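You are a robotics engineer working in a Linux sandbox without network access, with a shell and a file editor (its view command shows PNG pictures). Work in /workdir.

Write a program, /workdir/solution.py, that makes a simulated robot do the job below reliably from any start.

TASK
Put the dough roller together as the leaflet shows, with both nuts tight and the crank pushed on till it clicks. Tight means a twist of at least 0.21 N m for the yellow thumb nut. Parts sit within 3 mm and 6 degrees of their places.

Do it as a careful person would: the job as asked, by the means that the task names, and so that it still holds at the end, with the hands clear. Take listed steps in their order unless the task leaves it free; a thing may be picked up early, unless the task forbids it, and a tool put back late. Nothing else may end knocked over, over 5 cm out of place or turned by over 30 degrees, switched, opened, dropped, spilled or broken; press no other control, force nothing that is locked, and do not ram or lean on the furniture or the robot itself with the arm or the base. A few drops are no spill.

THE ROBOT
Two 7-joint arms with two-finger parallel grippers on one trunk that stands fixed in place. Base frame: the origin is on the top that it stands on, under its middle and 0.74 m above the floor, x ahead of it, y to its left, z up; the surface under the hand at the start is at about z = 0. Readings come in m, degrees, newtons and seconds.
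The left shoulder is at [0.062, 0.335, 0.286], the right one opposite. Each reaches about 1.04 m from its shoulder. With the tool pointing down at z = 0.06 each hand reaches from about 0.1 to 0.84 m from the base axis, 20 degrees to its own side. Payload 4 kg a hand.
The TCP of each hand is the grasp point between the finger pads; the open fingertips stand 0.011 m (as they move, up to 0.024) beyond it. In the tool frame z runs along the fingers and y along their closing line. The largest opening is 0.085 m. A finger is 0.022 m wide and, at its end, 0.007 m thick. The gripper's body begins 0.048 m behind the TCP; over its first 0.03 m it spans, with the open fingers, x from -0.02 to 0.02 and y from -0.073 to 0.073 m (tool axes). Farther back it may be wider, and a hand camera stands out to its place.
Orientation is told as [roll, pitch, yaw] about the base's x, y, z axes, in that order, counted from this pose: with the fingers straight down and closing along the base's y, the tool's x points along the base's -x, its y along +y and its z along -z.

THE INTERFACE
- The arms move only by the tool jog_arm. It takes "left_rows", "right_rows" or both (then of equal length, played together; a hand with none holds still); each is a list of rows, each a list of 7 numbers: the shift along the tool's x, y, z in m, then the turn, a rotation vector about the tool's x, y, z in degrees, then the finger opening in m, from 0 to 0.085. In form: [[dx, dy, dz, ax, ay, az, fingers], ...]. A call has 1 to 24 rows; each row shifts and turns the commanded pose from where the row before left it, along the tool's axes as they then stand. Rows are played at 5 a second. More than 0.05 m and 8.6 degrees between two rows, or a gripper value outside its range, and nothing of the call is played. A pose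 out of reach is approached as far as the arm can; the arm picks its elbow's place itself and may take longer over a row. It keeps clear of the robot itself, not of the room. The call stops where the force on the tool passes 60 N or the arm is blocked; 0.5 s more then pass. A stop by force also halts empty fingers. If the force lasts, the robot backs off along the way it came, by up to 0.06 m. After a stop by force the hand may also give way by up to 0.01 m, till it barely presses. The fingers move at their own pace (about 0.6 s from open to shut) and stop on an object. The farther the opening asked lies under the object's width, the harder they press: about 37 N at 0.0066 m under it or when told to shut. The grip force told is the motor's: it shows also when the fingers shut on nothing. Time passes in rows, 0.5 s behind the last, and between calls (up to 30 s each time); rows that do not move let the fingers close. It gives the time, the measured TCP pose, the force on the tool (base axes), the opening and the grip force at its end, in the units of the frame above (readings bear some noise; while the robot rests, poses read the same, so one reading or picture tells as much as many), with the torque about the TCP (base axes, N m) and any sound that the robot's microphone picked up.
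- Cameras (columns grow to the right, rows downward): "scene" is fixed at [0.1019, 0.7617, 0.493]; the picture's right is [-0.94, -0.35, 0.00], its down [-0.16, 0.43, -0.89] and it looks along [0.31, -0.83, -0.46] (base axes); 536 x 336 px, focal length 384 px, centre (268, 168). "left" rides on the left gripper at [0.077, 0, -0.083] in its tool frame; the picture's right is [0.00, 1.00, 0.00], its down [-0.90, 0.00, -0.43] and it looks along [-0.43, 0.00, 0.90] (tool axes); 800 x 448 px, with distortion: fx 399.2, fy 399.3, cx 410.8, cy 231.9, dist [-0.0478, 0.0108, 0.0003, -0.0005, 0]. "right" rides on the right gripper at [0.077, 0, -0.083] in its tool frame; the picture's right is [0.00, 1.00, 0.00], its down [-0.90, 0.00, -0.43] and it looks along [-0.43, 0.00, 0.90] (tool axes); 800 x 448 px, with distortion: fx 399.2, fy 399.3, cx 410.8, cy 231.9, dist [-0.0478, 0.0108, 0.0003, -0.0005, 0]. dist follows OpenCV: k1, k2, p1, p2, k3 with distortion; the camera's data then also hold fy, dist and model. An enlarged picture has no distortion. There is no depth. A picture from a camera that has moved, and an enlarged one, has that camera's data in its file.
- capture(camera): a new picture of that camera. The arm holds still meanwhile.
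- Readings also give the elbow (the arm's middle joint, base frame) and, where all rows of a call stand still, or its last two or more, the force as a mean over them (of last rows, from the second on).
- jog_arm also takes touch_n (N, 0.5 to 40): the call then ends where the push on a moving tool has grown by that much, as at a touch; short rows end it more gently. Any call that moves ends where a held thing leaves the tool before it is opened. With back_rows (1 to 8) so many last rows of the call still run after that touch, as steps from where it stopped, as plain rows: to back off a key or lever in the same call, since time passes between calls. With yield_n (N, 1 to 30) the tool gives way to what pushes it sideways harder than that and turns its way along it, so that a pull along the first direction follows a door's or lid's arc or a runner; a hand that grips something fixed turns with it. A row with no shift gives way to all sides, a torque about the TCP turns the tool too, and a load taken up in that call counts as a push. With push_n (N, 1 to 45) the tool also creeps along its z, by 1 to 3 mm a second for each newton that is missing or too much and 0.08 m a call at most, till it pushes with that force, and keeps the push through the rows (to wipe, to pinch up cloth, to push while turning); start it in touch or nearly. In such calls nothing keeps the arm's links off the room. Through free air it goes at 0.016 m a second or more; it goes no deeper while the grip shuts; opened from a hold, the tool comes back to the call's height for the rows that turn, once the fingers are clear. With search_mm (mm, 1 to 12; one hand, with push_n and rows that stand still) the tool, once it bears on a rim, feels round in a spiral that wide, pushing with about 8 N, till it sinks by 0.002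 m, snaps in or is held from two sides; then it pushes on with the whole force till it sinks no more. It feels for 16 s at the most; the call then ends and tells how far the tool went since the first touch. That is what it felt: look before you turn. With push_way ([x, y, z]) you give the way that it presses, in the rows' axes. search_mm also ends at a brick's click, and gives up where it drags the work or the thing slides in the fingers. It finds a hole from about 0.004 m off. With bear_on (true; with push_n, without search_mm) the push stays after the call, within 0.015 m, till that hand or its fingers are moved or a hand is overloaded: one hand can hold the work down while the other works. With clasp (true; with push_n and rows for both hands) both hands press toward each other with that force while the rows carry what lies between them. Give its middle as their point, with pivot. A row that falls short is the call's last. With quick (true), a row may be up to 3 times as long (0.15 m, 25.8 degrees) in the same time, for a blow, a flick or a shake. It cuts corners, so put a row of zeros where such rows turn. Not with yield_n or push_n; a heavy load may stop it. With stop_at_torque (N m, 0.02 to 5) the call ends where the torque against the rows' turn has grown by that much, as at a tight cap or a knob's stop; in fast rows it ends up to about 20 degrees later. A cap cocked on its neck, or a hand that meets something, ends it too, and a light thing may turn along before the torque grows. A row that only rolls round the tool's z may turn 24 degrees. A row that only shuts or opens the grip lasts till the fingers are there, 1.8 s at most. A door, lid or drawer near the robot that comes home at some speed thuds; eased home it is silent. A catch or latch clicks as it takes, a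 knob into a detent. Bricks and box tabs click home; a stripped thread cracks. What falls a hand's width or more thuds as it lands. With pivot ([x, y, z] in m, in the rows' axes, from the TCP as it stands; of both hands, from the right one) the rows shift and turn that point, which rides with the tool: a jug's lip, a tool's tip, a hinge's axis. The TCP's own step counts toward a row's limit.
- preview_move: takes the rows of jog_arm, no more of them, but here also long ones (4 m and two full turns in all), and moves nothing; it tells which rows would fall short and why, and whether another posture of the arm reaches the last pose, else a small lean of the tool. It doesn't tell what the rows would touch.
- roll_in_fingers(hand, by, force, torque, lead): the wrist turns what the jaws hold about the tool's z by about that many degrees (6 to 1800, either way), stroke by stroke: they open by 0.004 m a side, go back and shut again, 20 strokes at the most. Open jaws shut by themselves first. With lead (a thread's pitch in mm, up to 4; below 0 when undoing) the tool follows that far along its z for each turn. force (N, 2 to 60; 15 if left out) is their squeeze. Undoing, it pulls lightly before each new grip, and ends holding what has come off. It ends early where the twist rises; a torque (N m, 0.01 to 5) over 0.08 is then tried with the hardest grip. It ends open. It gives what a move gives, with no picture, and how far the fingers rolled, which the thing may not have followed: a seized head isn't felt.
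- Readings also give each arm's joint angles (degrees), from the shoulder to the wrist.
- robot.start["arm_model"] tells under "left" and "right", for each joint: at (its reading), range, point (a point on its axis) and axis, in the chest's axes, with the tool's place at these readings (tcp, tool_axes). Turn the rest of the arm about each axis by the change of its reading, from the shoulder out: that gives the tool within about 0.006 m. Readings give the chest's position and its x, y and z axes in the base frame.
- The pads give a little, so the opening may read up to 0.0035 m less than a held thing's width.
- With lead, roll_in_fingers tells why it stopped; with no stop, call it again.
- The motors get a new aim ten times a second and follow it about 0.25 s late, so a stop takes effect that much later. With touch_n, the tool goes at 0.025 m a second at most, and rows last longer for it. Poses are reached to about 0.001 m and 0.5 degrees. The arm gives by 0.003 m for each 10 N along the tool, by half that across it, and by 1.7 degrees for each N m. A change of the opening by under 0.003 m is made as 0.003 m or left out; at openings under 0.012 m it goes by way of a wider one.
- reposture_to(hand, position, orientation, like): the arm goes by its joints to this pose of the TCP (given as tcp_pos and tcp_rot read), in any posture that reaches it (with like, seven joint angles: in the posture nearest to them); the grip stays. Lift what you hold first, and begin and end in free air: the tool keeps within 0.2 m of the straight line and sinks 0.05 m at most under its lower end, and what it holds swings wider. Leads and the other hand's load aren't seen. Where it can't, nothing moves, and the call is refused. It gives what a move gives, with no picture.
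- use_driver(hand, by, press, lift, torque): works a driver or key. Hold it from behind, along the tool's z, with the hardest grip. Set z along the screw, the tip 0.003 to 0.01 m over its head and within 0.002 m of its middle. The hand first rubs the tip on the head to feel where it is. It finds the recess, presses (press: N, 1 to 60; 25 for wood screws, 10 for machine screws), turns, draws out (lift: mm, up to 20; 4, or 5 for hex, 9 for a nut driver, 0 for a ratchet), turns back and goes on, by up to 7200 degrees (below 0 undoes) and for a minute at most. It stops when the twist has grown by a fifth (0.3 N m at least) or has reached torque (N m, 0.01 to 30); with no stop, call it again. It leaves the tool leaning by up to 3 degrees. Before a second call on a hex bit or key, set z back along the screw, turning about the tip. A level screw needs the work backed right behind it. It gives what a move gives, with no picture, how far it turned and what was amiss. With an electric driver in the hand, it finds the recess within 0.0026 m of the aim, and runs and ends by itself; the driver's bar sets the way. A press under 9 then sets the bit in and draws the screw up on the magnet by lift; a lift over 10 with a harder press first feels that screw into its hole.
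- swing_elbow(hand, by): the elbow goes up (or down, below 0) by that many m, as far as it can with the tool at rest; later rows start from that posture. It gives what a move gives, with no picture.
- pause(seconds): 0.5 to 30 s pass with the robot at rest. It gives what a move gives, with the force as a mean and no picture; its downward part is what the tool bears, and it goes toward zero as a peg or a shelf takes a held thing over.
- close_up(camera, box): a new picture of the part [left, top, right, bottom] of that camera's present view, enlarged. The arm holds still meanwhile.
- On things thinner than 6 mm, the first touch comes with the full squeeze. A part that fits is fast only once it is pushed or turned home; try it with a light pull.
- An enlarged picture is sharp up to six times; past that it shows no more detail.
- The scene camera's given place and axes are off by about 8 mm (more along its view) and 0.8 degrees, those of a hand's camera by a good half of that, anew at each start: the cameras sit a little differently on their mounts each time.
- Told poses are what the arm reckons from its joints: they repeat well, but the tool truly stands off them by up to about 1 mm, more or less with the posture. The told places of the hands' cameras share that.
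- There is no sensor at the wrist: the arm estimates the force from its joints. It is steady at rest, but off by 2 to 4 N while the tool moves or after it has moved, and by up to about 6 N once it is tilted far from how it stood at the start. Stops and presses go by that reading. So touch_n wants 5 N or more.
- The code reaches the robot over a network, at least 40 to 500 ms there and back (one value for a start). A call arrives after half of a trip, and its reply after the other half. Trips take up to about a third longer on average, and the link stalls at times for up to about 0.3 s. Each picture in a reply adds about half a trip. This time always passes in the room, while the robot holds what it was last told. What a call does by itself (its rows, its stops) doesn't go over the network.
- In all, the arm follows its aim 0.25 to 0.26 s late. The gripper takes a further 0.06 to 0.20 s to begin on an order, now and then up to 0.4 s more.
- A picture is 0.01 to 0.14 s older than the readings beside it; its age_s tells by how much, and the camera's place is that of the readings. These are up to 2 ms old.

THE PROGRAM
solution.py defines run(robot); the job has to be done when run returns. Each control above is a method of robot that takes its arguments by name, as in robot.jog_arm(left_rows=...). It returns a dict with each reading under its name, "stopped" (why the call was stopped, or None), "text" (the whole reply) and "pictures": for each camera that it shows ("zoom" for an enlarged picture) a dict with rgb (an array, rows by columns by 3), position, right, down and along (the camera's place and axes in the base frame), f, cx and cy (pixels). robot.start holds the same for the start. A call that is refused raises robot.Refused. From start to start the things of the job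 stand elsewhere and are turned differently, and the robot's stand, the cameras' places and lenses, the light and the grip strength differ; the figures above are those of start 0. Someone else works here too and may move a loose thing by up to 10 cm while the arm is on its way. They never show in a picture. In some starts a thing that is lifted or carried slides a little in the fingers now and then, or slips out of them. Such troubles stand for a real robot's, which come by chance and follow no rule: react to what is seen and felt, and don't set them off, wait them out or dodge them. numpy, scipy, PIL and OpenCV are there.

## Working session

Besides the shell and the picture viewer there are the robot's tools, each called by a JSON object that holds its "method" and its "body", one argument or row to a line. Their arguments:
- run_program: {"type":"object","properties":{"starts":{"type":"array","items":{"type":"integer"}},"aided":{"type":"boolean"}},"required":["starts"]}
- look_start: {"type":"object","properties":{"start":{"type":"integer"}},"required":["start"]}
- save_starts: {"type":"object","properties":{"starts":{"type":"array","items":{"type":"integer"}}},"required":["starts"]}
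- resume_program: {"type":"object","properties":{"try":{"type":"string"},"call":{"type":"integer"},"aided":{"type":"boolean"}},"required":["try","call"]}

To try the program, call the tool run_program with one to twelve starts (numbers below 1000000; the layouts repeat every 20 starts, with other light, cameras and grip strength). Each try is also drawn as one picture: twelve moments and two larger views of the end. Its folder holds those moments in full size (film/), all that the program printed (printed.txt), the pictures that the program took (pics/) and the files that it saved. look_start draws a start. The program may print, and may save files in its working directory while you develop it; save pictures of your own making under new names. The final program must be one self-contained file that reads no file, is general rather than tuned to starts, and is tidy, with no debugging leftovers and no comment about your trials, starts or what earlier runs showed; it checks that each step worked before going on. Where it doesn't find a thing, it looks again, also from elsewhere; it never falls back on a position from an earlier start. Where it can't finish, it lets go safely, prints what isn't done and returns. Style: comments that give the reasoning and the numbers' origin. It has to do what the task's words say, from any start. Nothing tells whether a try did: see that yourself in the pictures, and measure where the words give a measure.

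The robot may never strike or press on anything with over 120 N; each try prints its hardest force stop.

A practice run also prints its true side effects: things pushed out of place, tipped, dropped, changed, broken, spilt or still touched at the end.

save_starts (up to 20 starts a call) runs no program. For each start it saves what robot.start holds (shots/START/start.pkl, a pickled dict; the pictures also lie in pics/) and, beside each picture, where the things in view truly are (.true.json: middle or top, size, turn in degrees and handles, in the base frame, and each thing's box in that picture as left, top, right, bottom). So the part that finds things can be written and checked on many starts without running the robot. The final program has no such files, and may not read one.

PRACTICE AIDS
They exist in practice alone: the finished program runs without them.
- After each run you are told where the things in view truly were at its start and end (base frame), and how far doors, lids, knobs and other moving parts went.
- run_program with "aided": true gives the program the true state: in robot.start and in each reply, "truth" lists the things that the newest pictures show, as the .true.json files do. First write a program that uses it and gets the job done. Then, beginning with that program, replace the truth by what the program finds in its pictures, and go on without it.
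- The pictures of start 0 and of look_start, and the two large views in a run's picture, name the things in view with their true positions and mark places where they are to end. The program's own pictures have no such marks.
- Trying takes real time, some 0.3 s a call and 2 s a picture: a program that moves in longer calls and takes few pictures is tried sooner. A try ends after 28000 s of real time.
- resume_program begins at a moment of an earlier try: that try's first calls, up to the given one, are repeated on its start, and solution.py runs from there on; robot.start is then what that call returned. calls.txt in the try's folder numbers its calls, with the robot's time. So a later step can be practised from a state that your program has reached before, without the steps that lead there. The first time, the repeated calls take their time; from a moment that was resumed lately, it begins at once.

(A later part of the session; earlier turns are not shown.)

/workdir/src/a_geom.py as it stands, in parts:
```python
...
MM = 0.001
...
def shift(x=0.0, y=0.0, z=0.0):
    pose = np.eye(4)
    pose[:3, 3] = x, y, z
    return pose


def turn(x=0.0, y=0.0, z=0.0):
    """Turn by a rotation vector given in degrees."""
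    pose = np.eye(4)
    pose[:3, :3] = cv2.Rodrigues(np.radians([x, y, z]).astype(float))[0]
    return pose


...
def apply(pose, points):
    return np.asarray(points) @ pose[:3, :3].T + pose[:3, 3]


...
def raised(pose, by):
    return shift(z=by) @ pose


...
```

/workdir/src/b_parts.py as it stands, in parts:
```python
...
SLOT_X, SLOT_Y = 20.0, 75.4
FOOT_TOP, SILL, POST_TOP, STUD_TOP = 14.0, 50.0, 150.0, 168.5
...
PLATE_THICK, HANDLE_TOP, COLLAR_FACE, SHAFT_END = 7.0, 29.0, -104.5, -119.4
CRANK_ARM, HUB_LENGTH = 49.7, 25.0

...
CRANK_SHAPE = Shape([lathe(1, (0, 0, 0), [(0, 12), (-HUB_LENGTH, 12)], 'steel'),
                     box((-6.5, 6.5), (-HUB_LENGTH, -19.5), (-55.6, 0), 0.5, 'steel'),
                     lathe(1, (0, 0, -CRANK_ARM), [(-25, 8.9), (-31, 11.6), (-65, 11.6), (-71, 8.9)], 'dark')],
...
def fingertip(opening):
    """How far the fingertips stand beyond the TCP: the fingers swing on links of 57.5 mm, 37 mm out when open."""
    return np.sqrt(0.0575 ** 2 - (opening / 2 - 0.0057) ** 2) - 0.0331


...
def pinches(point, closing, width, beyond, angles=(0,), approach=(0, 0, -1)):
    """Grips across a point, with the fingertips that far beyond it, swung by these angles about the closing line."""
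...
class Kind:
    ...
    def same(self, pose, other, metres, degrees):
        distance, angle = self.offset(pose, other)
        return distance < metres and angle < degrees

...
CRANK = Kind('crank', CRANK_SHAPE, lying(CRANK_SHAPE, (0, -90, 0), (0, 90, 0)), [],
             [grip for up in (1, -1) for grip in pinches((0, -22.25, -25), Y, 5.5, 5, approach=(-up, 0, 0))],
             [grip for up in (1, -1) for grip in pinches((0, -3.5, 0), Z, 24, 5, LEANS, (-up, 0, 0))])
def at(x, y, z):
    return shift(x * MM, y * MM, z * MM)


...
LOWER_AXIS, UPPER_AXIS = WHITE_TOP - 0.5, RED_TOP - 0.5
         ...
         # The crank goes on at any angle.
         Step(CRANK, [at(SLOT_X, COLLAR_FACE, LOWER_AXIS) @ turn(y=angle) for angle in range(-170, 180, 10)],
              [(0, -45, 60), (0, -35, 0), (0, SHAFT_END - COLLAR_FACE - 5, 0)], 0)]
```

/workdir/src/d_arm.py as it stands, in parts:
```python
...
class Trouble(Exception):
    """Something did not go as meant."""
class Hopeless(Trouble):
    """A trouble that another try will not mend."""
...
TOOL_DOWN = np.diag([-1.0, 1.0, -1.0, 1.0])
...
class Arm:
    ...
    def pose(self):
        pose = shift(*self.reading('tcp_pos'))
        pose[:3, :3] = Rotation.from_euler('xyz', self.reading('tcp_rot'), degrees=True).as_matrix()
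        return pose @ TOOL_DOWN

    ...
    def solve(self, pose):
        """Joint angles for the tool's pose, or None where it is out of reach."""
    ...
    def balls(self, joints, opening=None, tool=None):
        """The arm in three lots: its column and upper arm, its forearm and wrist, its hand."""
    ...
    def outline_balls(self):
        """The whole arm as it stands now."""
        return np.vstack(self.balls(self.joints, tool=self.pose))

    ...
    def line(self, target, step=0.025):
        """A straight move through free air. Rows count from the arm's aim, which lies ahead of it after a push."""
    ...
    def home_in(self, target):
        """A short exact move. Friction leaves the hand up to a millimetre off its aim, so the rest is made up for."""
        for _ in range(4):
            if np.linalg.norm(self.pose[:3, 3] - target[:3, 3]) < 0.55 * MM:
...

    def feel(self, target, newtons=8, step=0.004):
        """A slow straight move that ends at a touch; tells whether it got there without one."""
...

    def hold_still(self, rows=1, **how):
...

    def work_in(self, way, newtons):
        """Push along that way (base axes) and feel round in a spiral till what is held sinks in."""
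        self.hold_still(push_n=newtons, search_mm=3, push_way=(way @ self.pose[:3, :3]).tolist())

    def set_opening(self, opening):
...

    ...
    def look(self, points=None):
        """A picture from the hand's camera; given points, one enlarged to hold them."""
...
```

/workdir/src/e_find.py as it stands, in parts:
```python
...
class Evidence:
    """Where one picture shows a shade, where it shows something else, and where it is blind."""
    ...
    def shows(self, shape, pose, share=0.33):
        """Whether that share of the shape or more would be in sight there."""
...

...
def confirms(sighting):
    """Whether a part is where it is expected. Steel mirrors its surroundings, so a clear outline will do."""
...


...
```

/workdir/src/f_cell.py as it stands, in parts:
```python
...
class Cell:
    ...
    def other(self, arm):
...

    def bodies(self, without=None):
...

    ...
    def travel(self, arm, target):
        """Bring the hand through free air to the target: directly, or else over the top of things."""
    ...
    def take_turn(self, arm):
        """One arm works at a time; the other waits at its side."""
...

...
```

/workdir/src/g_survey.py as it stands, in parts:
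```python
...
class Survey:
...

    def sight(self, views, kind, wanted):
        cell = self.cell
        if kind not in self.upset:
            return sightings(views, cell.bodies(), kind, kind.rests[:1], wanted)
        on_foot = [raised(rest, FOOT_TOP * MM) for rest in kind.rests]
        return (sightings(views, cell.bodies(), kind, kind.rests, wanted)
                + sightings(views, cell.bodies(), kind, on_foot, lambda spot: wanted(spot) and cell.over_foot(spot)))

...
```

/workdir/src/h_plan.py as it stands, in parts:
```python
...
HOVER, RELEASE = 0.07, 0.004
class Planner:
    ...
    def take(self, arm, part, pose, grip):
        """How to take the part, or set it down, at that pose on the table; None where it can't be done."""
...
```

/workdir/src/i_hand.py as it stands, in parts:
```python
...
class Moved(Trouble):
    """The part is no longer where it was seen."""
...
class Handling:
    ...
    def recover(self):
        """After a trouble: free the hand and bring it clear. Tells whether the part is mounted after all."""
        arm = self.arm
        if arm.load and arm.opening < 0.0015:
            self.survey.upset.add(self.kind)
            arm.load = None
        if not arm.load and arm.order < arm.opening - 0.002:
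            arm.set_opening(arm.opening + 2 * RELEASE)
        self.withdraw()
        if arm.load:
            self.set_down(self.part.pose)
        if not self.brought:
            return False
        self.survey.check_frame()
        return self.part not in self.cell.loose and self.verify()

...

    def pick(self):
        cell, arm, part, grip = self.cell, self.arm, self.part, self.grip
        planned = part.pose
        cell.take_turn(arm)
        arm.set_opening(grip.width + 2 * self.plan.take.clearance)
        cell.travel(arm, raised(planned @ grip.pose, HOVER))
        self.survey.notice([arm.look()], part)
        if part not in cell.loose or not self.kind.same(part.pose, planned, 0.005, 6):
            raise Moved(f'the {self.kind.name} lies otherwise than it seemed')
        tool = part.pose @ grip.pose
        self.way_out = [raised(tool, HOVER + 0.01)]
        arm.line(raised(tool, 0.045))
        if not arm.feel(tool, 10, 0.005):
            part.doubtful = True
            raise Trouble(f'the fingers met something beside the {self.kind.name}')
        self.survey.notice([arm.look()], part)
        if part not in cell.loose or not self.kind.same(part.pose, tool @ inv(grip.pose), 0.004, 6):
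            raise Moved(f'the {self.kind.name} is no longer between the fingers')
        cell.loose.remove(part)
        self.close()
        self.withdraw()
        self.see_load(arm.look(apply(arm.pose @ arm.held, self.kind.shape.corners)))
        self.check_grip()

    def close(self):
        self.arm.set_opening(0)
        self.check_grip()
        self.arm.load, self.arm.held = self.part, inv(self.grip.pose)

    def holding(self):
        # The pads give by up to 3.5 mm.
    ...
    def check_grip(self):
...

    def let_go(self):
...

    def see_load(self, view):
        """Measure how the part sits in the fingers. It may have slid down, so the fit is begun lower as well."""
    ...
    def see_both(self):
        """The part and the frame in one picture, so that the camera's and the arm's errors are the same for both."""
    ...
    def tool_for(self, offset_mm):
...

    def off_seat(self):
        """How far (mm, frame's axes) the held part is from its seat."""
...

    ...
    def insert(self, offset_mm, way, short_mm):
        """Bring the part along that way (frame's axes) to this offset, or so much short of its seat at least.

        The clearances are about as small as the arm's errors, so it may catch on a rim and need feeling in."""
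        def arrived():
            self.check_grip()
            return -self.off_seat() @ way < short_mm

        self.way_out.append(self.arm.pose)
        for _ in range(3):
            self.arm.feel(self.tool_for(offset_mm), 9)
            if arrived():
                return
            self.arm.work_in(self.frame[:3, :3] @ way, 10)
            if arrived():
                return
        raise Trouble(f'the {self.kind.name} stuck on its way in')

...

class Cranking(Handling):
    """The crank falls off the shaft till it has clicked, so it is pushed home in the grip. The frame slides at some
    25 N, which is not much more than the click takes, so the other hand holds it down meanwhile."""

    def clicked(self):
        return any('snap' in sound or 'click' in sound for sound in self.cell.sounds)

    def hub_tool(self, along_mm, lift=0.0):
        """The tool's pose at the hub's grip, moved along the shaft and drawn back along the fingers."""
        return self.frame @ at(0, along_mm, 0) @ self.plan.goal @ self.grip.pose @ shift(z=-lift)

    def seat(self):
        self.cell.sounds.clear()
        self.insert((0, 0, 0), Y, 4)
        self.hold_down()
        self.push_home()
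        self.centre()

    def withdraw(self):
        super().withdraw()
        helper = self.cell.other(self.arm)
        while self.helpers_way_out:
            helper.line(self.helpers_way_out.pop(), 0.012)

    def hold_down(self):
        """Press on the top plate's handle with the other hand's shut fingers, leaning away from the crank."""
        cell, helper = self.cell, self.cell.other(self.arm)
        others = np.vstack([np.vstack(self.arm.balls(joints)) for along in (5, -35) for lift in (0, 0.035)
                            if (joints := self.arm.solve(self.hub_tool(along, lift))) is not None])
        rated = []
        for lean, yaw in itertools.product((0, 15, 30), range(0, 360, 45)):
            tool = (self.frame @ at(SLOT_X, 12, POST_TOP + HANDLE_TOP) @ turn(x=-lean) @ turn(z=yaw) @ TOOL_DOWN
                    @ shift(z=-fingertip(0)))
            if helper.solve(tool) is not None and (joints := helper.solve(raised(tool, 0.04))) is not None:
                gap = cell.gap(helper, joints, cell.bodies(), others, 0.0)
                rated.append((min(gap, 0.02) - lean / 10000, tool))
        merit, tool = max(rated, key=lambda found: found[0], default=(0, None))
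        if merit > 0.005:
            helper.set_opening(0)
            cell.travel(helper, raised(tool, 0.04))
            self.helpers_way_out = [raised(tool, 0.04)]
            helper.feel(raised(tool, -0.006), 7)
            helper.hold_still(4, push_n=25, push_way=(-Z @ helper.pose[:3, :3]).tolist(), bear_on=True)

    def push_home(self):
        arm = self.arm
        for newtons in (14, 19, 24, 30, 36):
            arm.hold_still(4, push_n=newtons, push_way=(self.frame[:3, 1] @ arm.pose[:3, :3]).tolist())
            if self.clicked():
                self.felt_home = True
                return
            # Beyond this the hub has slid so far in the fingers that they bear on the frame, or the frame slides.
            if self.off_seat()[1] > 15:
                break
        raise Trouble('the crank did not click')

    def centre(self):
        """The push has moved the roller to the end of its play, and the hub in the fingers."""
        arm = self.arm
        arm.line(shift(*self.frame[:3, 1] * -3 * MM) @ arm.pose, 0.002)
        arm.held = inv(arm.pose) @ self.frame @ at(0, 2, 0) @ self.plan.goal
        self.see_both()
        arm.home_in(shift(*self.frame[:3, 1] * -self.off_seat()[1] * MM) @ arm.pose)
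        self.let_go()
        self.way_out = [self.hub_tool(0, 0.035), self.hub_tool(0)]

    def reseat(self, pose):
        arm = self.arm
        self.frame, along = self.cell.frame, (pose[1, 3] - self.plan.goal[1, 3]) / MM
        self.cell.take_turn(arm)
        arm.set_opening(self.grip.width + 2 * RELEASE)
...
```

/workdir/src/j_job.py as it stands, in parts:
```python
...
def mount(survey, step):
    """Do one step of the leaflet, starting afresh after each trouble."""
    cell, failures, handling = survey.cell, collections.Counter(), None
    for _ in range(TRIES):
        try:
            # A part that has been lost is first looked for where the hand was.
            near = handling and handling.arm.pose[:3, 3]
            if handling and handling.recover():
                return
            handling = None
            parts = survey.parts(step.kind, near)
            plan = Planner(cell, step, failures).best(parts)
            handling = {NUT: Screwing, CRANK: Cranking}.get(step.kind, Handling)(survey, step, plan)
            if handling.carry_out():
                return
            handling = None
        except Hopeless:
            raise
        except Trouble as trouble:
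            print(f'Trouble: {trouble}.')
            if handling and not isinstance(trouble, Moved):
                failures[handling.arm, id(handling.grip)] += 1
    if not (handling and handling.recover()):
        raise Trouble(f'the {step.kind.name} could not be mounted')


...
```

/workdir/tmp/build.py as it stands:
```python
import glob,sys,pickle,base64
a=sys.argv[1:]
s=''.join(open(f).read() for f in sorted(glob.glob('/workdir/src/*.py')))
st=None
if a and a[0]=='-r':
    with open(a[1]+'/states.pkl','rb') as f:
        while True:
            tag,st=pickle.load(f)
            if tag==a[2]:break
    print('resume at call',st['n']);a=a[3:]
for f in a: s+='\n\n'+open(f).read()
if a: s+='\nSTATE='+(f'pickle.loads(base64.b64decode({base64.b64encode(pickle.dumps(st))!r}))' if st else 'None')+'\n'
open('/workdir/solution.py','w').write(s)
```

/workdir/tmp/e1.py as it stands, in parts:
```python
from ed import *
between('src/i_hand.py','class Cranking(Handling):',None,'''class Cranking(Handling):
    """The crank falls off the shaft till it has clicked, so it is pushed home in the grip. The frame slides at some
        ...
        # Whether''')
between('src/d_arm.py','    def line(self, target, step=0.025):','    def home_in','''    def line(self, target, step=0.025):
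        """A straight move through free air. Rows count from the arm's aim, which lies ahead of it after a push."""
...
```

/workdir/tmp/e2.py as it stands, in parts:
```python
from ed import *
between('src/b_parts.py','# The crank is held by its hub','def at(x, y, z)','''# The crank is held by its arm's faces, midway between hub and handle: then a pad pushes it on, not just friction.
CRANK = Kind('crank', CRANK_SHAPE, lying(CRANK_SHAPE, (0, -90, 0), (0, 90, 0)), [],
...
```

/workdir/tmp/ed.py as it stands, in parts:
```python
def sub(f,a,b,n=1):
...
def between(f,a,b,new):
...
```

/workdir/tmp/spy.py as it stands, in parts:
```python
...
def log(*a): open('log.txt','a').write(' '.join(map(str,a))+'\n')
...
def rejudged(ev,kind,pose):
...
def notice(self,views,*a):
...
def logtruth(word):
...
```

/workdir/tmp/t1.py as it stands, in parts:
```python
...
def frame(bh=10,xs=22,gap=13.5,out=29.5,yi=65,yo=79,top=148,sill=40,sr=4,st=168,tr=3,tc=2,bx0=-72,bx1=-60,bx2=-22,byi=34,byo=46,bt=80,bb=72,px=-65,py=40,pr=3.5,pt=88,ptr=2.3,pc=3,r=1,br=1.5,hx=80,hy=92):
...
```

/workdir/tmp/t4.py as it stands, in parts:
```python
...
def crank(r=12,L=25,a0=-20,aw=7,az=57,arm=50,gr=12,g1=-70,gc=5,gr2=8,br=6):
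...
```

```bash
cd /workdir && cat > tmp/e3.py <<'EOF'
from ed import *
between('src/i_hand.py','class Cranking(Handling):',None,'''class Cranking(Handling):
    """The crank falls off the shaft till it has clicked, so it is pushed home in the grip. The frame slides at some
    25 N, which is not much more than the click may take, so the other hand holds it down meanwhile."""

    def seat(self):
        arm = self.arm
        self.cell.sounds.clear()
        self.insert((0, -1, 0), Y, 5)
        self.hold_down()
        self.push_home()
        # The push has moved the roller to the end of its play, 3 mm from its place: draw it back.
        self.see_both()
        arm.home_in(shift(*self.frame[:3, 1] * -self.off_seat()[1] * MM) @ arm.pose)
        self.let_go()
        self.way_out = [arm.pose @ shift(z=-0.04)]

    def hold_down(self):
        """Press on the top plate's handle with the other hand's shut fingers, leaning away from the crank."""
        cell, helper = self.cell, self.cell.other(self.arm)
        stops = [self.arm.solve(self.tool_for((0, along, 0)) @ shift(z=-lift)) for along in (5, -35) for lift in (0, 0.04)]
        others = np.vstack([self.arm.outline_balls()] + [np.vstack(self.arm.balls(joints)) for joints in stops if joints is not None])
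        rated = []
        for lean, yaw in itertools.product((0, 15, 30), range(0, 360, 45)):
            tool = (self.frame @ at(SLOT_X, 12, POST_TOP + HANDLE_TOP) @ turn(x=-lean) @ turn(z=yaw) @ TOOL_DOWN
                    @ shift(z=-fingertip(0)))
            if helper.solve(tool) is not None and (joints := helper.solve(raised(tool, 0.04))) is not None:
                gap = cell.gap(helper, joints, cell.bodies(), others, 0.0)
                rated.append((min(gap, 0.02) - lean / 10000, tool))
        merit, tool = max(rated, key=lambda found: found[0], default=(0, None))
        if merit > 0.005:
            helper.set_opening(0)
            cell.travel(helper, raised(tool, 0.04))
            self.helpers_way_out = [raised(tool, 0.04)]
            helper.feel(raised(tool, -0.006), 7)
            helper.press(-Z, 25, bear_on=True)

    def push_home(self):
        way = self.frame[:3, 1]
        for newtons in (16, 22, 28, 35, 42):
            self.arm.press(way, newtons)
            self.felt_home = any('snap' in sound or 'click' in sound for sound in self.cell.sounds)
            # Farther than this, the frame is sliding.
            if self.felt_home or self.off_seat()[1] > 12:
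                break
        self.arm.press(way, 2)
        if not self.felt_home:
            raise Trouble('the crank did not click')

    def withdraw(self):
        super().withdraw()
        while self.helpers_way_out:
            self.cell.other(self.arm).line(self.helpers_way_out.pop(), 0.012)

    def likely_poses(self):
        """Once let go, it swings down by its own weight."""
        return [at(SLOT_X, CRANK_SEAT, LOWER_AXIS) @ turn(y=angle) for angle in range(-60, 61, 10)]

    def in_place(self, pose):
        return self.felt_home and np.linalg.norm(pose[:3, 3] - self.plan.goal[:3, 3]) < 0.004

    def reseat(self, pose):
        raise Hopeless('the crank does not sit where it should')
''')
sub('src/d_arm.py','''    def work_in(self, way, newtons):
        """Push along that way (base axes) and feel round in a spiral till what is held sinks in."""
        self.hold_still(push_n=newtons, search_mm=3, push_way=(way @ self.pose[:3, :3]).tolist())
''','''    def press(self, way, newtons, **how):
        """Creep along that way (base axes) till the push is so great."""
        self.hold_still(4, push_n=newtons, push_way=(way @ self.pose[:3, :3]).tolist(), **how)
''')
sub('src/i_hand.py','self.arm.work_in(self.frame[:3, :3] @ way, 10)','self.arm.press(self.frame[:3, :3] @ way, 10, search_mm=3)')
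sub('src/b_parts.py','CRANK_ARM, HUB_LENGTH = 49.7, 25.0','CRANK_ARM, HUB_LENGTH, CRANK_SEAT = 49.7, 25.0, -103.5')
sub('src/b_parts.py','at(SLOT_X, COLLAR_FACE, LOWER_AXIS) @ turn(y=angle)','at(SLOT_X, CRANK_SEAT, LOWER_AXIS) @ turn(y=angle)')
sub('src/b_parts.py','(0, SHAFT_END - COLLAR_FACE - 5, 0)','(0, SHAFT_END - CRANK_SEAT - 6, 0)')
EOF
python3 tmp/e3.py && cat > tmp/tail_c.py <<'EOF'
def push_home(self):
    arm=self.arm
    for newtons in (8,10,12,14,16,18,20,24,28,32,36,42):
        arm.press(self.frame[:3, 1],newtons)
        log('RAMP',newtons,self.off_seat(),self.cell.sounds)
        if newtons in(8,20,42):
            v=arm.look();logtruth('crank');logtruth('steel')
    self.arm.press(self.frame[:3, 1], 2);log('RAMP',self.off_seat())
    self.felt_home=True
Cranking.push_home=push_home
EOF
python3 tmp/build.py -r runs/014_start12 s12 tmp/spy.py tmp/tail_f.py tmp/tail_c.py
```

```text
resume at call 529
```

{"method": "resume_program", "body": {
  "try": "014_start12",
  "call": 529,
  "aided": true
}}

```text
start 12: the program ran to its end; ended at 1649 s after 283 calls; force stops 0; side effects: none; picture: runs/019_start12/film.png
truly, at the start (base frame, m): white bearing block middle [0.245, 0.151, 0.013], turned -29.0 degrees; white bearing block middle [0.448, -0.459, 0.013], turned -14.0 degrees; red bearing block middle [0.23, 0.377, 0.021], turned 26.0 degrees; red bearing block middle [0.238, -0.229, 0.021], turned -109.0 degrees; blue bearing block middle [0.187, -0.091, 0.015], turned -125.0 degrees; blue bearing block middle [0.294, -0.228, 0.015], turned 16.0 degrees; steel roller middle [0.379, 0.229, 0.034], turned 11.0 degrees; wooden roller middle [0.455, 0.259, 0.034], turned 11.0 degrees; top plate middle [0.249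, -0.441, 0.015], turned -159.0 degrees; feed table middle [0.461, -0.225, 0.013], turned -138.0 degrees; crank middle [0.533, -0.369, 0.012], turned -1.0 degrees; yellow thumb nut middle [0.103, -0.146, 0.009], turned -149.0 degrees; yellow thumb nut middle [0.313, -0.319, 0.009], turned 164.0 degrees; leaflet middle [0.647, -0.053, 0.133], turned -91.0 degrees; roller rest middle [0.416, 0.251, 0.018], turned -79.0 degrees; dough roller frame middle [0.315, -0.04, 0.084], turned -90.0 degrees
truly, at the end (base frame, m): white bearing block middle [0.336, -0.115, 0.063], turned -89.0 degrees; white bearing block middle [0.335, 0.036, 0.063], turned 90.0 degrees; red bearing block middle [0.336, -0.115, 0.098], turned 91.0 degrees; red bearing block middle [0.335, 0.036, 0.098], turned -90.0 degrees; blue bearing block middle [0.335, 0.036, 0.134], turned -90.0 degrees; blue bearing block middle [0.335, -0.114, 0.134], turned 91.0 degrees; steel roller middle [0.336, -0.052, 0.076], turned -179.0 degrees; wooden roller middle [0.335, -0.038, 0.119], turned 178.0 degrees; top plate middle [0.336, -0.04, 0.165], turned 90.0 degrees; feed table middle [0.273, -0.04, 0.103], turned -90.0 degrees; crank middle [0.34, -0.176, 0.051], turned 1.0 degrees; yellow thumb nut middle [0.314, 0.035, 0.166], turned -168.0 degrees; yellow thumb nut middle [0.357, -0.115, 0.166], turned 174.0 degrees
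Trouble: the crank is not between the fingers as meant.
Trouble: the crank is not between the fingers as meant.
Trouble: the crank is not between the fingers as meant.
```

```bash
cd /workdir && tmp/lg runs/019_start12 170 | grep -v TEXT | head -90
```

```text
STEP 12 crank
PLAN crank right 2.3 [533.62 -369.8 12.07] rank 0 tilt 0 slide 0.0 0.1s
 #530 t1231 jog r 2 [240.6 18.5 217.7] [0.3 0.8 -179.9] F [0.8 3.5 0.4] w 25.8 0.1 
 #531 t1232 jog r 2 [240.4 18.3 259.7] [0.3 0.8 -179.9] F [0.3 3.1 0.4] w 25.8 0.0 
 #532 t1236 rep r [534.2 -356.7 260.3] [-0.1 0.2 -179.7] F [-0.3 3.6 -0.9] w 25.8 0.1 
 #533 t1238 jog r 7 [532.7 -356.9 100.1] [-0.1 -0.2 -179.7] F [0.6 3.3 -2.7] w 25.8 0.1 
 notice 0.1s ['crank:0.44'] 
 #536 t1241 jog r 1 [534.4 -355.8 76.8] [-0.1 -0.2 -179.2] F [-0.9 2. 1.3] w 25.8 0.1 
 #537 t1243 jog r 10 {'touch_n': 10} [533. -356. 31.6] [0.4 0. -179.2] F [-0.3 2.9 0. ] w 25.8 0.0 
 notice 0.1s ['crank:0.41'] 
 #540 t1246 jog r 2 [533.1 -356. 31.9] [0.4 0.1 -179.2] F [-0.2 2.7 -0.1] w 7.2 31.5 
 #541 t1248 jog r 7 [533.8 -356.2 111.9] [-0.1 -0.1 -179.2] F [0.7 2.7 -1.7] w 6.8 31.8 
 fit see_load crank q 0.65 moved [0.4 -0.66 0.17] [-0.47 2.07 0.46]
 #544 t1252 rep r [365.6 -210.1 141.7] [-0.1 -28. 179.7] F [-0.4 3.8 -0.8] w 6.8 32.0 
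 fit see_load crank q 0.69 moved [-0.13 -0.08 0.51] [0.08 0.68 -0.09]
 fit see_frame frame q 0.58 moved [0.97 -0.01 -0.2 ] [-0. -0. 0.1]
 #547 t1255 jog r 1 [367.8 -210.2 141.5] [-0.4 -27.5 179.8] F [0.3 3.8 -1.1] w 6.8 31.7 
 #548 t1258 jog r 13 {'touch_n': 10} [366.5 -199.2 79.9] [0.1 -27.3 179.1] F [-0.7 2.7 -1.1] w 6.8 31.8 
 fit see_load crank q 0.66 moved [0.15 0.1 0.26] [0.1 -0.16 -0.06]
 fit see_frame frame q 0.62 moved [0.61 0.24 -0.15] [0. -0. 0.03]
 #551 t1261 jog r 1 [367. -200. 80.4] [0.1 -27.3 180. ] F [0. 3. -0.7] w 6.8 31.4 
 #552 t1262 jog r 1 [367.8 -200. 80.6] [0. -27.2 179.5] F [-0.3 2.9 -1. ] w 6.8 31.6 
 #553 t1263 jog r 3 {'touch_n': 10} [367.6 -186.3 80.4] [0. -27.2 180. ] F [-0.8 2.6 -0.7] w 6.8 31.7 
 fit see_load crank q 0.68 moved [0.17 0.11 -0.23] [0.11 -0.07 -0.02]
 fit see_frame frame q 0.56 moved [0.07 -0.1 -0.26] [0.01 -0. -0.07]
 #556 t1267 jog r 6 {'touch_n': 9} [367.2 -165.4 81.6] [0.2 -27.8 179.5] F [-0.6 2.7 1.2] w 7.2 32.3 
OFF [-0.04 -0.35 1.11]
 #557 t1268 jog l 2 [300.1 470. 399.6] [0.2 -0.1 179.9] F [-0.9 0. -2. ] w 0.0 25.9 
 #558 t1274 rep l [336.7 -28.1 242.1] [0.1 -0.2 0.1] F [0.3 1.4 -0.5] w 0.0 26.2 
 #559 t1277 jog l 12 {'touch_n': 7} [336.8 -28.2 203.2] [-0.1 0.3 0.2] F [1.1 0.2 -1.1] w 0.0 25.5 TOUCH12
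 #560 t1279 jog l 4 {'push_n': 25, , 'bear_on': True} [336.9 -28. 203.1] [-0.5 0. 0.2] F [-2.3 4.8 25.6] w 0.0 22.5 
 #561 t1280 jog r 4 {'push_n': 8, } [366.8 -163.6 81.4] [0.6 -27.9 179.8] F [-2.5 -9.1 1. ] w 7.2 31.2 
RAMP 8 [-0.63 1.16 0.83] []
 TRUTH crank [0.358, -0.177, 0.064] 0.0 90
 TRUTH steel roller [0.335, -0.052, 0.076] 15.0 90
 #564 t1283 jog r 4 {'push_n': 10, } [366.9 -163.6 81.3] [0.7 -27.9 179.8] F [-2.5 -9. 1.6] w 7.2 31.6 
RAMP 10 [-0.55 1.12 0.7 ] []
 #565 t1285 jog r 4 {'push_n': 12, } [367.1 -163.4 81.5] [0.8 -27.9 179.8] F [-2.4 -12.8 0. ] w 7.2 32.0 
RAMP 12 [-0.37 1.29 0.87] []
 #566 t1286 jog r 4 {'push_n': 14, } [366.7 -162.5 81.8] [0.9 -28. 179.8] F [-2.1 -13.1 2.9] w 7.2 32.0 {'heard': 'snap'}
RAMP 14 [-0.79 2.16 1.19] ['snap']
 #567 t1287 jog r 4 {'push_n': 16, } [367. -162.4 81.8] [1. -28. 179.8] F [-2.7 -15.9 2.9] w 7.2 31.5 
RAMP 16 [-0.51 2.23 1.16] ['snap']
 #568 t1289 jog r 4 {'push_n': 18, } [367.1 -162.3 81.8] [1.1 -28. 179.7] F [-1.8 -19.2 3.4] w 7.2 31.9 
RAMP 18 [-0.39 2.35 1.12] ['snap']
 #569 t1290 jog r 4 {'push_n': 20, } [367.4 -162.2 81.6] [1.2 -28.1 179.8] F [-2.7 -20. 3.3] w 7.2 31.8 
RAMP 20 [-0.15 2.36 0.94] ['snap']
 TRUTH crank [0.359, -0.176, 0.064] 1.0 90
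 TRUTH steel roller [0.335, -0.052, 0.076] 166.0 90
 #572 t1294 jog r 4 {'push_n': 24, } [367.5 -162. 81.5] [1.5 -28.1 179.7] F [-1.6 -22.9 3.9] w 7.2 32.3 
RAMP 24 [-0.07 2.51 0.75] ['snap']
 #573 t1295 jog r 4 {'push_n': 28, } [367.6 -161.9 81.4] [1.7 -28.2 179.6] F [-2.9 -27.7 4.5] w 7.6 32.0 
RAMP 28 [0.02 2.6 0.63] ['snap']
 #574 t1296 jog r 4 {'push_n': 32, } [367.9 -161.7 81.5] [2.2 -28.1 179.8] F [-2.3 -28.3 4.1] w 7.6 31.8 
RAMP 32 [0.17 2.52 0.52] ['snap']
 #575 t1298 jog r 4 {'push_n': 36, } [368.2 -161.3 81.3] [3.2 -28.1 -179.8] F [-7.1 -29.1 5.9] w 7.6 32.0 
RAMP 36 [0.15 2.36 -0. ] ['snap']
 #576 t1300 jog r 4 {'push_n': 42, } [367.9 -161.2 81.4] [4.4 -28.2 -179. ] F [-3.2 0.4 0.2] w 7.6 31.6 {'stopped': 'stopped in row 4 (right hand): the arm was blocked; t
RAMP 42 [-0.64 1.61 -0.23] ['snap']
 TRUTH crank [0.359, -0.176, 0.064] 1.0 90
 TRUTH steel roller [0.335, -0.053, 0.076] -179.0 90
 #579 t1303 jog r 4 {'push_n': 2, } [367.9 -161.2 81.4] [4.4 -28.2 -179.1] F [-3.1 -1.6 0.5] w 7.6 31.9 {'stops so far': 1}
RAMP [-0.6 1.66 -0.23]
PRINT Trouble: the crank is not between the fingers as meant.
 #582 t1306 jog r 3 [368.1 -184.3 80.4] [0.4 -26.8 179.6] F [-0.7 3.9 -0.2] w 7.2 31.7 {'heard': 'pop', 'stops so far': 1}
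 #583 t1307 jog r 2 [368.3 -200.6 80.4] [0.2 -27.4 179.6] F [0.7 3. -0.6] w 7.2 31.9 {'stops so far': 1}
 #584 t1308 jog r 6 [367.7 -210.4 141.7] [-0.3 -27.5 179.9] F [0.6 2. 0. ] w 6.8 31.3 {'stops so far': 1}
 #585 t1310 jog l 4 [335.9 -27.1 228.1] [0.3 0.4 0.2] F [0.9 0.5 -2.2] w 0.0 26.3 {'stops so far': 1}
 #586 t1311 jog l 2 [337.1 -27.9 242.3] [0.2 -0.2 -0.3] F [0.8 0.9 -0.8] w 0.0 26.0 {'stops so far': 1}
 #587 t1313 rep r [531.7 -355.5 101.9] [0. 2.7 -179. ] F [-0.1 1.9 0.2] w 6.8 31.5 {'stops so far': 1}
 fit see_load crank q 0.63 moved [-0.17 -0.1 0.31] [0.03 2.13 -0.3 ]
 #590 t1316 jog r 2 [531.3 -355.2 61.9] [-0.2 4.5 -179. ] F [0.2 2.1 -1.5] w 6.8 31.7 {'stops so far': 1}
 #591 t1319 jog r 11 {'touch_n': 7} [531.7 -355.5 32.7] [-0.2 4.5 -178.5] F [-0.4 2.2 1.9] w 6.8 31.9 TOUCH11
 #592 t1321 jog r 2 [531.7 -355.5 32.6] [-0.2 4.5 -178.5] F [-0.5 2.1 1.9] w 13.3 0.0 {'stops so far': 1}
 #593 t1322 jog r 6 [530.5 -354.4 102.4] [0.3 4.7 -178.5] F [0.3 3.4 -0.3] w 13.3 0.1 {'stops so far': 1}
 notice 0.1s ['crank:0.43'] 
 #596 t1330 rep l [299.8 469.6 399.8] [-0.1 0. 179.9] F [-1.3 2.2 -0.7] w 0.0 26.0 {'stops so far': 1}
 #597 t1334 rep r [349.5 -39.1 392.3] [0.3 15.5 -179.7] F [1.2 1.8 0. ] w 13.3 0.1 {'stops so far': 1}
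PLAN crank right 5.3 [533.97 -368.68 12.07] rank 0 tilt 0 slide 0.0 0.1s
 #600 t1338 jog r 2 [349.9 -39.4 391.9] [0.3 15.4 -179.8] F [1.1 1.6 0.1] w 25.1 0.0 {'stops so far': 1}
 #601 t1342 rep r [533.8 -355.8 101.3] [-0.1 0.2 -178. ] F [1.8 1.6 0.8] w 25.1 0.1 {'stops so far': 1}
 notice 0.1s ['crank:0.46'] 
 #604 t1345 jog r 2 [533.4 -356. 76. ] [0.1 -0.2 -176.7] F [-0.4 2.9 -0.9] w 25.1 0.0 {'stops so far': 1}
 #605 t1347 jog r 9 {'touch_n': 10} [534.4 -354.6 31.3] [0.1 -0.2 -176.7] F [-0.5 3.4 0.5] w 25.1 0.1 {'stops so far': 1}
 notice 0.1s ['crank:0.39'] 
 #608 t1351 jog r 2 [534.6 -354.5 31.5] [0.1 -0.1 -177.2] F [-0.4 3.9 -0.1] w 7.2 31.6 {'stops so far': 1}
 #609 t1352 jog r 7 [534.3 -355.5 111.6] [0.1 -0.1 -176.7] F [1.6 3.5 -1.8] w 6.8 31.8 {'stops so far': 1}
 fit see_load crank q 0.64 moved [-0.31 -0.35 1.1 ] [-0.45 1.62 0.43]
 #612 t1357 rep r [365.1 -210.4 140.8] [-0.1 -28.4 179.7] F [0.3 4.1 -1.7] w 6.8 31.8 {'stops so far': 1}
 fit see_load crank q 0.68 moved [-0.59 -0.35 0.04] [-0.04 0.82 -0.1 ]
```

```bash
cd /workdir && cat > tmp/e4.py <<'EOF'
from ed import *
sub('src/b_parts.py','(-HUB_LENGTH, -19.5)','(-HUB_LENGTH, -18)')
sub('src/b_parts.py','pinches((0, -22.25, -25), Y, 5.5, 5,','pinches((0, -21.5, -25), Y, 7, 5,')
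sub('src/i_hand.py','''        self.push_home()
        # The push''','''        self.push_home()
        self.way_out = [arm.pose @ shift(z=-0.04)]
        # The push''')
sub('src/i_hand.py','''        self.let_go()
        self.way_out = [arm.pose @ shift(z=-0.04)]

''','''        self.let_go()

''')
sub('src/i_hand.py','''        for newtons in (16, 22, 28, 35, 42):''','''        # The wrist gives no more than some 30 N in this posture.
        for newtons in (16, 21, 26, 30):''')
sub('src/i_hand.py','''            arm.load = None
        if not arm.load and''','''            arm.load = None
        if arm.load and self.felt_home:
            self.let_go()
        if not arm.load and''')
between('src/i_hand.py','    def pick(self):','    def close(self):','''    def pick(self):
        cell, arm, part = self.cell, self.arm, self.part
        cell.take_turn(arm)
        arm.set_opening(self.grip.width + 2 * self.plan.take.clearance)
        cell.travel(arm, raised(part.pose @ self.grip.pose, HOVER))
        self.descend()
        # Someone may have moved it meanwhile. From so near the fingers hide much, so a doubt is settled from above.
        if not self.survey.still_there(arm.look(), part):
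            self.withdraw()
            self.descend()
        cell.loose.remove(part)
        self.close()
        self.withdraw()
        self.see_load(arm.look(apply(arm.pose @ arm.held, self.kind.shape.corners)))
        self.check_grip()

    def descend(self):
        """Look at the part from just above it, and bring the open fingers down round it."""
        arm, part, planned = self.arm, self.part, self.part.pose
        self.survey.notice([arm.look()], part)
        if part not in self.cell.loose or not self.kind.same(part.pose, planned, 0.005, 6):
            raise Moved(f'the {self.kind.name} lies otherwise than it seemed')
        tool = part.pose @ self.grip.pose
        self.way_out = [raised(tool, HOVER + 0.01)]
        arm.line(raised(tool, 0.045))
        if not arm.feel(tool, 10, 0.005):
            part.doubtful = True
            raise Trouble(f'the fingers met something beside the {self.kind.name}')

''')
sub('src/g_survey.py','''    def sight(self, views, kind, wanted):''','''    def still_there(self, view, part):
        evidence = Evidence(view, part.kind.shade, self.cell.bodies(part))
        if not evidence.shows(*part.body):
            return True
        sighting = rejudged([evidence], part.kind, part.pose)
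        return confirms(sighting) and part.kind.same(sighting.pose, part.pose, 0.004, 6)

    def sight(self, views, kind, wanted):''')
sub('src/j_job.py','''            if handling and not isinstance(trouble, Moved):
                failures[handling.arm, id(handling.grip)] += 1''','''            if handling:
                failures[handling.arm, id(handling.grip)] += 0.2 if isinstance(trouble, Moved) else 1''')
EOF
python3 tmp/e4.py && python3 tmp/build.py tmp/spy.py tmp/tail_f.py
```

```text
(no output)
```

{"method": "run_program", "body": {
  "starts": [100,101,102,103],
  "aided": true
}}

```text
start 100: the program ran to its end; ended at 520 s after 215 calls; force stops 0; side effects: none; picture: runs/020_start100/film.png
truly, at the start (base frame, m): white bearing block middle [0.478, 0.048, 0.013], turned 60.0 degrees; white bearing block middle [0.141, -0.175, 0.013], turned 20.0 degrees; red bearing block middle [0.195, 0.188, 0.021], turned -136.0 degrees; red bearing block middle [0.42, -0.23, 0.021], turned -102.0 degrees; blue bearing block middle [0.274, 0.334, 0.015], turned 27.0 degrees; blue bearing block middle [0.419, -0.516, 0.015], turned 158.0 degrees; steel roller middle [0.404, 0.21, 0.034], turned 13.0 degrees; wooden roller middle [0.478, 0.242, 0.034], turned 13.0 degrees; top plate middle [0.298, -0.367, 0.015], turned 10.0 degrees; feed table middle [0.469, -0.094, 0.013], turned -115.0 degrees; crank middle [0.556, -0.252, 0.012], turned -9.0 degrees; yellow thumb nut middle [0.491, -0.495, 0.009], turned 108.0 degrees; yellow thumb nut middle [0.479, -0.222, 0.009], turned -86.0 degrees; leaflet middle [0.648, 0.026, 0.133], turned -89.0 degrees; roller rest middle [0.439, 0.233, 0.018], turned -77.0 degrees; dough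 roller frame middle [0.315, -0.04, 0.084], turned -90.0 degrees
truly, at the end (base frame, m): white bearing block middle [0.335, 0.035, 0.063], turned 91.0 degrees; white bearing block middle [0.335, -0.115, 0.063], turned 90.0 degrees; red bearing block middle [0.336, 0.035, 0.098], turned 90.0 degrees; red bearing block middle [0.474, -0.247, 0.018], turned -96.0 degrees; blue bearing block middle [0.274, 0.334, 0.015], turned 27.0 degrees; blue bearing block middle [0.419, -0.516, 0.015], turned 158.0 degrees; steel roller middle [0.335, -0.056, 0.076], turned 1.0 degrees; wooden roller middle [0.478, 0.242, 0.034], turned 13.0 degrees; top plate middle [0.298, -0.367, 0.015], turned 10.0 degrees; feed table middle [0.469, -0.094, 0.013], turned -115.0 degrees; crank middle [0.556, -0.252, 0.012], turned -9.0 degrees; yellow thumb nut middle [0.491, -0.495, 0.009], turned 108.0 degrees; yellow thumb nut middle [0.48, -0.221, 0.009], turned -86.0 degrees
Trouble: the red block is not between the fingers as meant.
Trouble: the right arm stopped on its way: stopped (right hand): the held thing left the tool; the commanded pose is now the measured one.
Trouble: no clear way for the right hand.
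Stopped: no hand can take the red block as it lies. Not mounted: red block, wooden roller, blue block, blue block, top plate, thumb nut, thumb nut, feed table, crank

start 101: the program ran to its end; ended at 1584 s after 560 calls; force stops 0; side effects: none; picture: runs/020_start101/film.png
truly, at the start (base frame, m): white bearing block middle [0.069, 0.148, 0.013], turned 88.0 degrees; white bearing block middle [0.273, -0.437, 0.013], turned -46.0 degrees; red bearing block middle [0.084, 0.215, 0.021], turned -107.0 degrees; red bearing block middle [0.441, -0.478, 0.021], turned -37.0 degrees; blue bearing block middle [0.228, 0.089, 0.015], turned -125.0 degrees; blue bearing block middle [0.252, -0.342, 0.015], turned -51.0 degrees; steel roller middle [0.323, 0.126, 0.034], turned 6.0 degrees; wooden roller middle [0.401, 0.15, 0.034], turned 6.0 degrees; top plate middle [0.418, -0.33, 0.015], turned -6.0 degrees; feed table middle [0.133, -0.113, 0.013], turned -131.0 degrees; crank middle [0.544, -0.492, 0.012], turned -3.0 degrees; yellow thumb nut middle [0.463, -0.155, 0.009], turned -12.0 degrees; leaflet middle [0.624, -0.125, 0.133], turned -90.0 degrees; roller rest middle [0.361, 0.146, 0.018], turned -84.0 degrees; dough roller frame middle [0.315, -0.14, 0.084], turned -90.0 degrees
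truly, at the end (base frame, m): white bearing block middle [0.336, -0.065, 0.063], turned -90.0 degrees; white bearing block middle [0.335, -0.216, 0.063], turned -91.0 degrees; red bearing block middle [0.335, -0.216, 0.098], turned -90.0 degrees; red bearing block middle [0.335, -0.065, 0.098], turned 90.0 degrees; blue bearing block middle [0.336, -0.065, 0.134], turned 90.0 degrees; blue bearing block middle [0.335, -0.215, 0.134], turned 90.0 degrees; steel roller middle [0.335, -0.155, 0.076], turned 180.0 degrees; wooden roller middle [0.336, -0.14, 0.119], turned 3.0 degrees; top plate middle [0.335, -0.14, 0.164], turned 90.0 degrees; feed table middle [0.272, -0.14, 0.103], turned -90.0 degrees; crank middle [0.333, -0.279, 0.051], turned 180.0 degrees; yellow thumb nut middle [0.356, -0.215, 0.166], turned 6.0 degrees; yellow thumb nut middle [0.314, -0.065, 0.166], turned -34.0 degrees
Trouble: the blue block lies otherwise than it seemed.
The dough roller is put together.

start 102: the program ran to its end; ended at 1415 s after 518 calls; force stops 0; side effects: none; picture: runs/020_start102/film.png
truly, at the start (base frame, m): white bearing block middle [0.197, 0.353, 0.013], turned -118.0 degrees; white bearing block middle [0.358, -0.37, 0.013], turned 36.0 degrees; red bearing block middle [0.3, 0.311, 0.021], turned -100.0 degrees; red bearing block middle [0.46, -0.419, 0.021], turned 117.0 degrees; blue bearing block middle [0.165, 0.204, 0.015], turned 148.0 degrees; blue bearing block middle [0.453, -0.063, 0.015], turned 124.0 degrees; steel roller middle [0.389, 0.281, 0.034], turned 10.0 degrees; wooden roller middle [0.465, 0.31, 0.034], turned 10.0 degrees; top plate middle [0.309, -0.188, 0.015], turned -110.0 degrees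; feed table middle [0.46, 0.077, 0.013], turned 96.0 degrees; crank middle [0.518, -0.279, 0.012], turned 27.0 degrees; yellow thumb nut middle [0.192, 0.049, 0.009], turned -69.0 degrees; yellow thumb nut middle [0.077, -0.206, 0.009], turned 169.0 degrees; dough roller frame middle [0.315, 0.06, 0.084], turned -90.0 degrees; roller rest middle [0.426, 0.303, 0.018], turned -80.0 degrees; leaflet middle [0.644, 0.06, 0.133], turned -90.0 degrees
truly, at the end (base frame, m): white bearing block middle [0.336, -0.015, 0.063], turned 91.0 degrees; white bearing block middle [0.335, 0.136, 0.063], turned 90.0 degrees; red bearing block middle [0.335, -0.016, 0.098], turned 90.0 degrees; red bearing block middle [0.335, 0.136, 0.098], turned 90.0 degrees; blue bearing block middle [0.335, -0.016, 0.134], turned 90.0 degrees; blue bearing block middle [0.335, 0.134, 0.134], turned -90.0 degrees; steel roller middle [0.335, 0.045, 0.076], turned -180.0 degrees; wooden roller middle [0.336, 0.059, 0.119], turned 177.0 degrees; top plate middle [0.335, 0.059, 0.164], turned -90.0 degrees; feed table middle [0.273, 0.06, 0.103], turned -89.0 degrees; crank middle [0.333, -0.079, 0.051], turned -180.0 degrees; yellow thumb nut middle [0.313, 0.135, 0.166], turned -85.0 degrees; yellow thumb nut middle [0.357, -0.015, 0.166], turned 144.0 degrees; roller rest middle [0.426, 0.303, 0.018], turned -80.0 degrees
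Trouble: the white block lies otherwise than it seemed.
The dough roller is put together.

start 103: the program ran to its end; ended at 1479 s after 595 calls; force stops 0; side effects: none; picture: runs/020_start103/film.png
truly, at the start (base frame, m): white bearing block middle [0.121, 0.106, 0.013], turned 128.0 degrees; red bearing block middle [0.047, 0.12, 0.021], turned -46.0 degrees; red bearing block middle [0.064, -0.119, 0.021], turned -24.0 degrees; blue bearing block middle [0.191, -0.046, 0.015], turned 174.0 degrees; steel roller middle [0.27, 0.396, 0.034], turned -24.0 degrees; wooden roller middle [0.349, 0.377, 0.034], turned -24.0 degrees; top plate middle [0.26, -0.349, 0.015], turned 7.0 degrees; feed table middle [0.397, -0.082, 0.013], turned -91.0 degrees; crank middle [0.513, -0.188, 0.012], turned -16.0 degrees; yellow thumb nut middle [0.254, -0.133, 0.009], turned 13.0 degrees; yellow thumb nut middle [0.286, -0.035, 0.009], turned -128.0 degrees; leaflet middle [0.559, 0.147, 0.133], turned -90.0 degrees; dough roller frame middle [0.265, 0.11, 0.084], turned -90.0 degrees; roller rest middle [0.313, 0.393, 0.018], turned -114.0 degrees
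truly, at the end (base frame, m): white bearing block middle [0.285, 0.186, 0.063], turned 90.0 degrees; white bearing block middle [0.286, 0.035, 0.063], turned 90.0 degrees; red bearing block middle [0.285, 0.186, 0.098], turned -90.0 degrees; red bearing block middle [0.286, 0.034, 0.098], turned 90.0 degrees; blue bearing block middle [0.286, 0.186, 0.134], turned -90.0 degrees; steel roller middle [0.285, 0.096, 0.076], turned -180.0 degrees; wooden roller middle [0.285, 0.11, 0.119], turned 177.0 degrees; top plate middle [0.285, 0.109, 0.165], turned 90.0 degrees; feed table middle [0.222, 0.11, 0.103], turned -90.0 degrees; crank middle [0.283, -0.028, 0.051], turned -180.0 degrees; yellow thumb nut middle [0.307, 0.035, 0.166], turned -37.0 degrees; roller rest middle [0.313, 0.393, 0.018], turned -114.0 degrees
Trouble: the left hand stopped short: stopped in row 7 (left hand): the held thing left the tool; the commanded pose is now the measured one.
Trouble: the right hand stopped short: stopped in row 5 (right hand): the held thing left the tool; the commanded pose is now the measured one.
The dough roller is put together.
```

```bash
cd /workdir; tmp/lg runs/020_start100 210 | awk '/^STEP 4/{f=1} f' | grep -v TEXT | head -70
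```

```text
STEP 4 red block
PRINT Stopped: no hand can take the red block as it lies. Not mounted: red block, wooden roller, blue block, blue block, top plate, thumb nut, thumb nut, feed table, crank
 #215 t520 rep r [299.9 -470.1 399.8] [0.1 -0.1 179.9] F [0.2 -1.3 2.6] w 32.0 0.1 
```

```bash
cd /workdir && cat > tmp/ins <<'EOF'
#!/bin/bash
for d in "$@"; do echo "== $d"; grep -E '^(INSPECT|PRINT|EXAMINE)|VIEW' $d/log.txt | sed -E "s/array//g; s/ frame \[.*//; s/ +/ /g; s/[][(),]//g" | awk '/VIEW/{v=v" "$3"+"$4; next} {print $0, v; v=""}' | sed 's/^INSPECT //' | cut -c1-150; done
EOF
chmod +x tmp/ins; tmp/ins runs/020_start10[123]
```

```text
== runs/020_start101
white block 0.13 1.02 0.58  0.23 -0.05 -0.12  0.78+0.92
white block  0.61 -1.33 -0.12 -0.18 0.54 -0.77  0.78+0.86
steel roller 0.31 0.29 0.04 0.07 0.05 0.18  0.27+0.61
red block -0.25 0.69 0.07  0.07 -0.13 0.3   0.79+0.91
red block -0.22 -0.9  0.46  0.02 -0.14 0.52  0.7+0.89
wooden roller  0.32 -0.23 0.5   0.06 0.23 -0.04  0.66+0.81
PRINT Trouble: the blue block lies otherwise than it seemed. 
blue block -0.28 0.51 0.81  0.08 -0.16 -0.08  0.81+0.89
blue block -0.41 0.25 0.76 -0.07 -0.38 -0.03  0.73+0.83
top plate  0.28 -0.35 -0.1   0.09 0.9  -0.25  0.61+0.87
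thumb nut  0.14 -0.14 -0.28  1.1  0.62 -0.07  0.76+0.72
thumb nut  0.49 -0.07 -0.4  -0.87 -1.25 0.12  0.74+0.71
feed table 0.43 1.3  1.22  0.04 -0.1  0.14  0.34+0.87
crank -0.82 0.87 1.19  1.14 67.1  1.57  0.29+0.59
PRINT The dough roller is put together. 
== runs/020_start102
white block -0.77 1.11 0.23  0.29 -0.5  0.01  0.79+0.92
PRINT Trouble: the white block lies otherwise than it seemed. 
white block  0.57 -1.52 0.53 -0.17 -0.01 1.32  0.43+0.86
steel roller -0.45 -0.47 0.34 0.4  0.02 0.13  0.32+0.79
red block 0.35 0.84 0.29 0.08 0.04 0.37  0.77+0.89
red block -0.03 -1.08 0.63 0.07 0.04 0.49  0.76+0.87
wooden roller  0.34 -0.17 0.38  0.19 -0.05 0.04  0.72+0.88
blue block -0.04 -0.38 0.54 -0.09 -0.09 -0.34  0.82+0.92
blue block -0.16 -1.33 0.83 0.1  0.08 0.06  0.78+0.82
top plate  0.47 -1.09 -0.19  0.03 -0.4  -0.   0.56+0.91
thumb nut  0.14 -0.43 -0.94 0.78 0.88 0.08  0.78+0.72
thumb nut  0.16 0.24 -0.62 -0.7  0.7  -0.02  0.74+0.73
feed table  1.15 -1.19 1.97 0.01 0.14 0.42  0.3+0.77
crank -1.15 0.64 1.46  1.19 67.67 1.45  0.29+0.58
PRINT The dough roller is put together. 
== runs/020_start103
white block -0.45 0.98 0.59  0.44 -0.25 -1.21  0.78+0.87
PRINT Trouble: the left hand stopped short: stopped in row 7 left hand: the held thing left the tool; the commanded pose is now the measured one. 
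EXAMINE white block 376.19 596.71 13.3  -> white block 376.35 596.51 13.3  0 89 
white block  0.56 -1.3  -0.15 -0.15 0.3  0.27  0.75+0.89
steel roller -0.38 0.32 -0.28 -0.14 -0.07 -0.15  0.32+0.63
red block 0.23 0.52 0.18 -0.08 0.03 0.08  0.77+0.88
red block  0.13 -0.66 0.19 0.17 0.03 0.41  0.76+0.92
wooden roller 0.15 0.43 0.67 -0.05 0.12 0.27  0.73+0.86
blue block 0.15 1.  0.64 -0.13 -0.14 0.07  0.79+0.86
blue block  0.25 -0.41 0.5   0.13 0.06 -0.02  0.76+0.78
top plate  0.92 -2.36 -0.72 0.27 0.79 0.42  0.62+0.86
thumb nut -0.12 0.32 -0.04 1.22 0.19 0.22  0.78+0.73
thumb nut  0.04 -0.33 -0.  -1.45 -0.43 0.13  0.76+0.73
PRINT Trouble: the right hand stopped short: stopped in row 5 right hand: the held thing left the tool; the commanded pose is now the measured one. 
EXAMINE feed table 397.61 -80.37 13.  -> feed table 396.9 -79.8 13.  0 -1 
feed table 0.07 1.79 1.55 -0.13 0.03 0.06  0.3+0.81
crank None  0.25+0.53 0.25+0.53 0.26+0.56
PRINT The dough roller is put together. 
```

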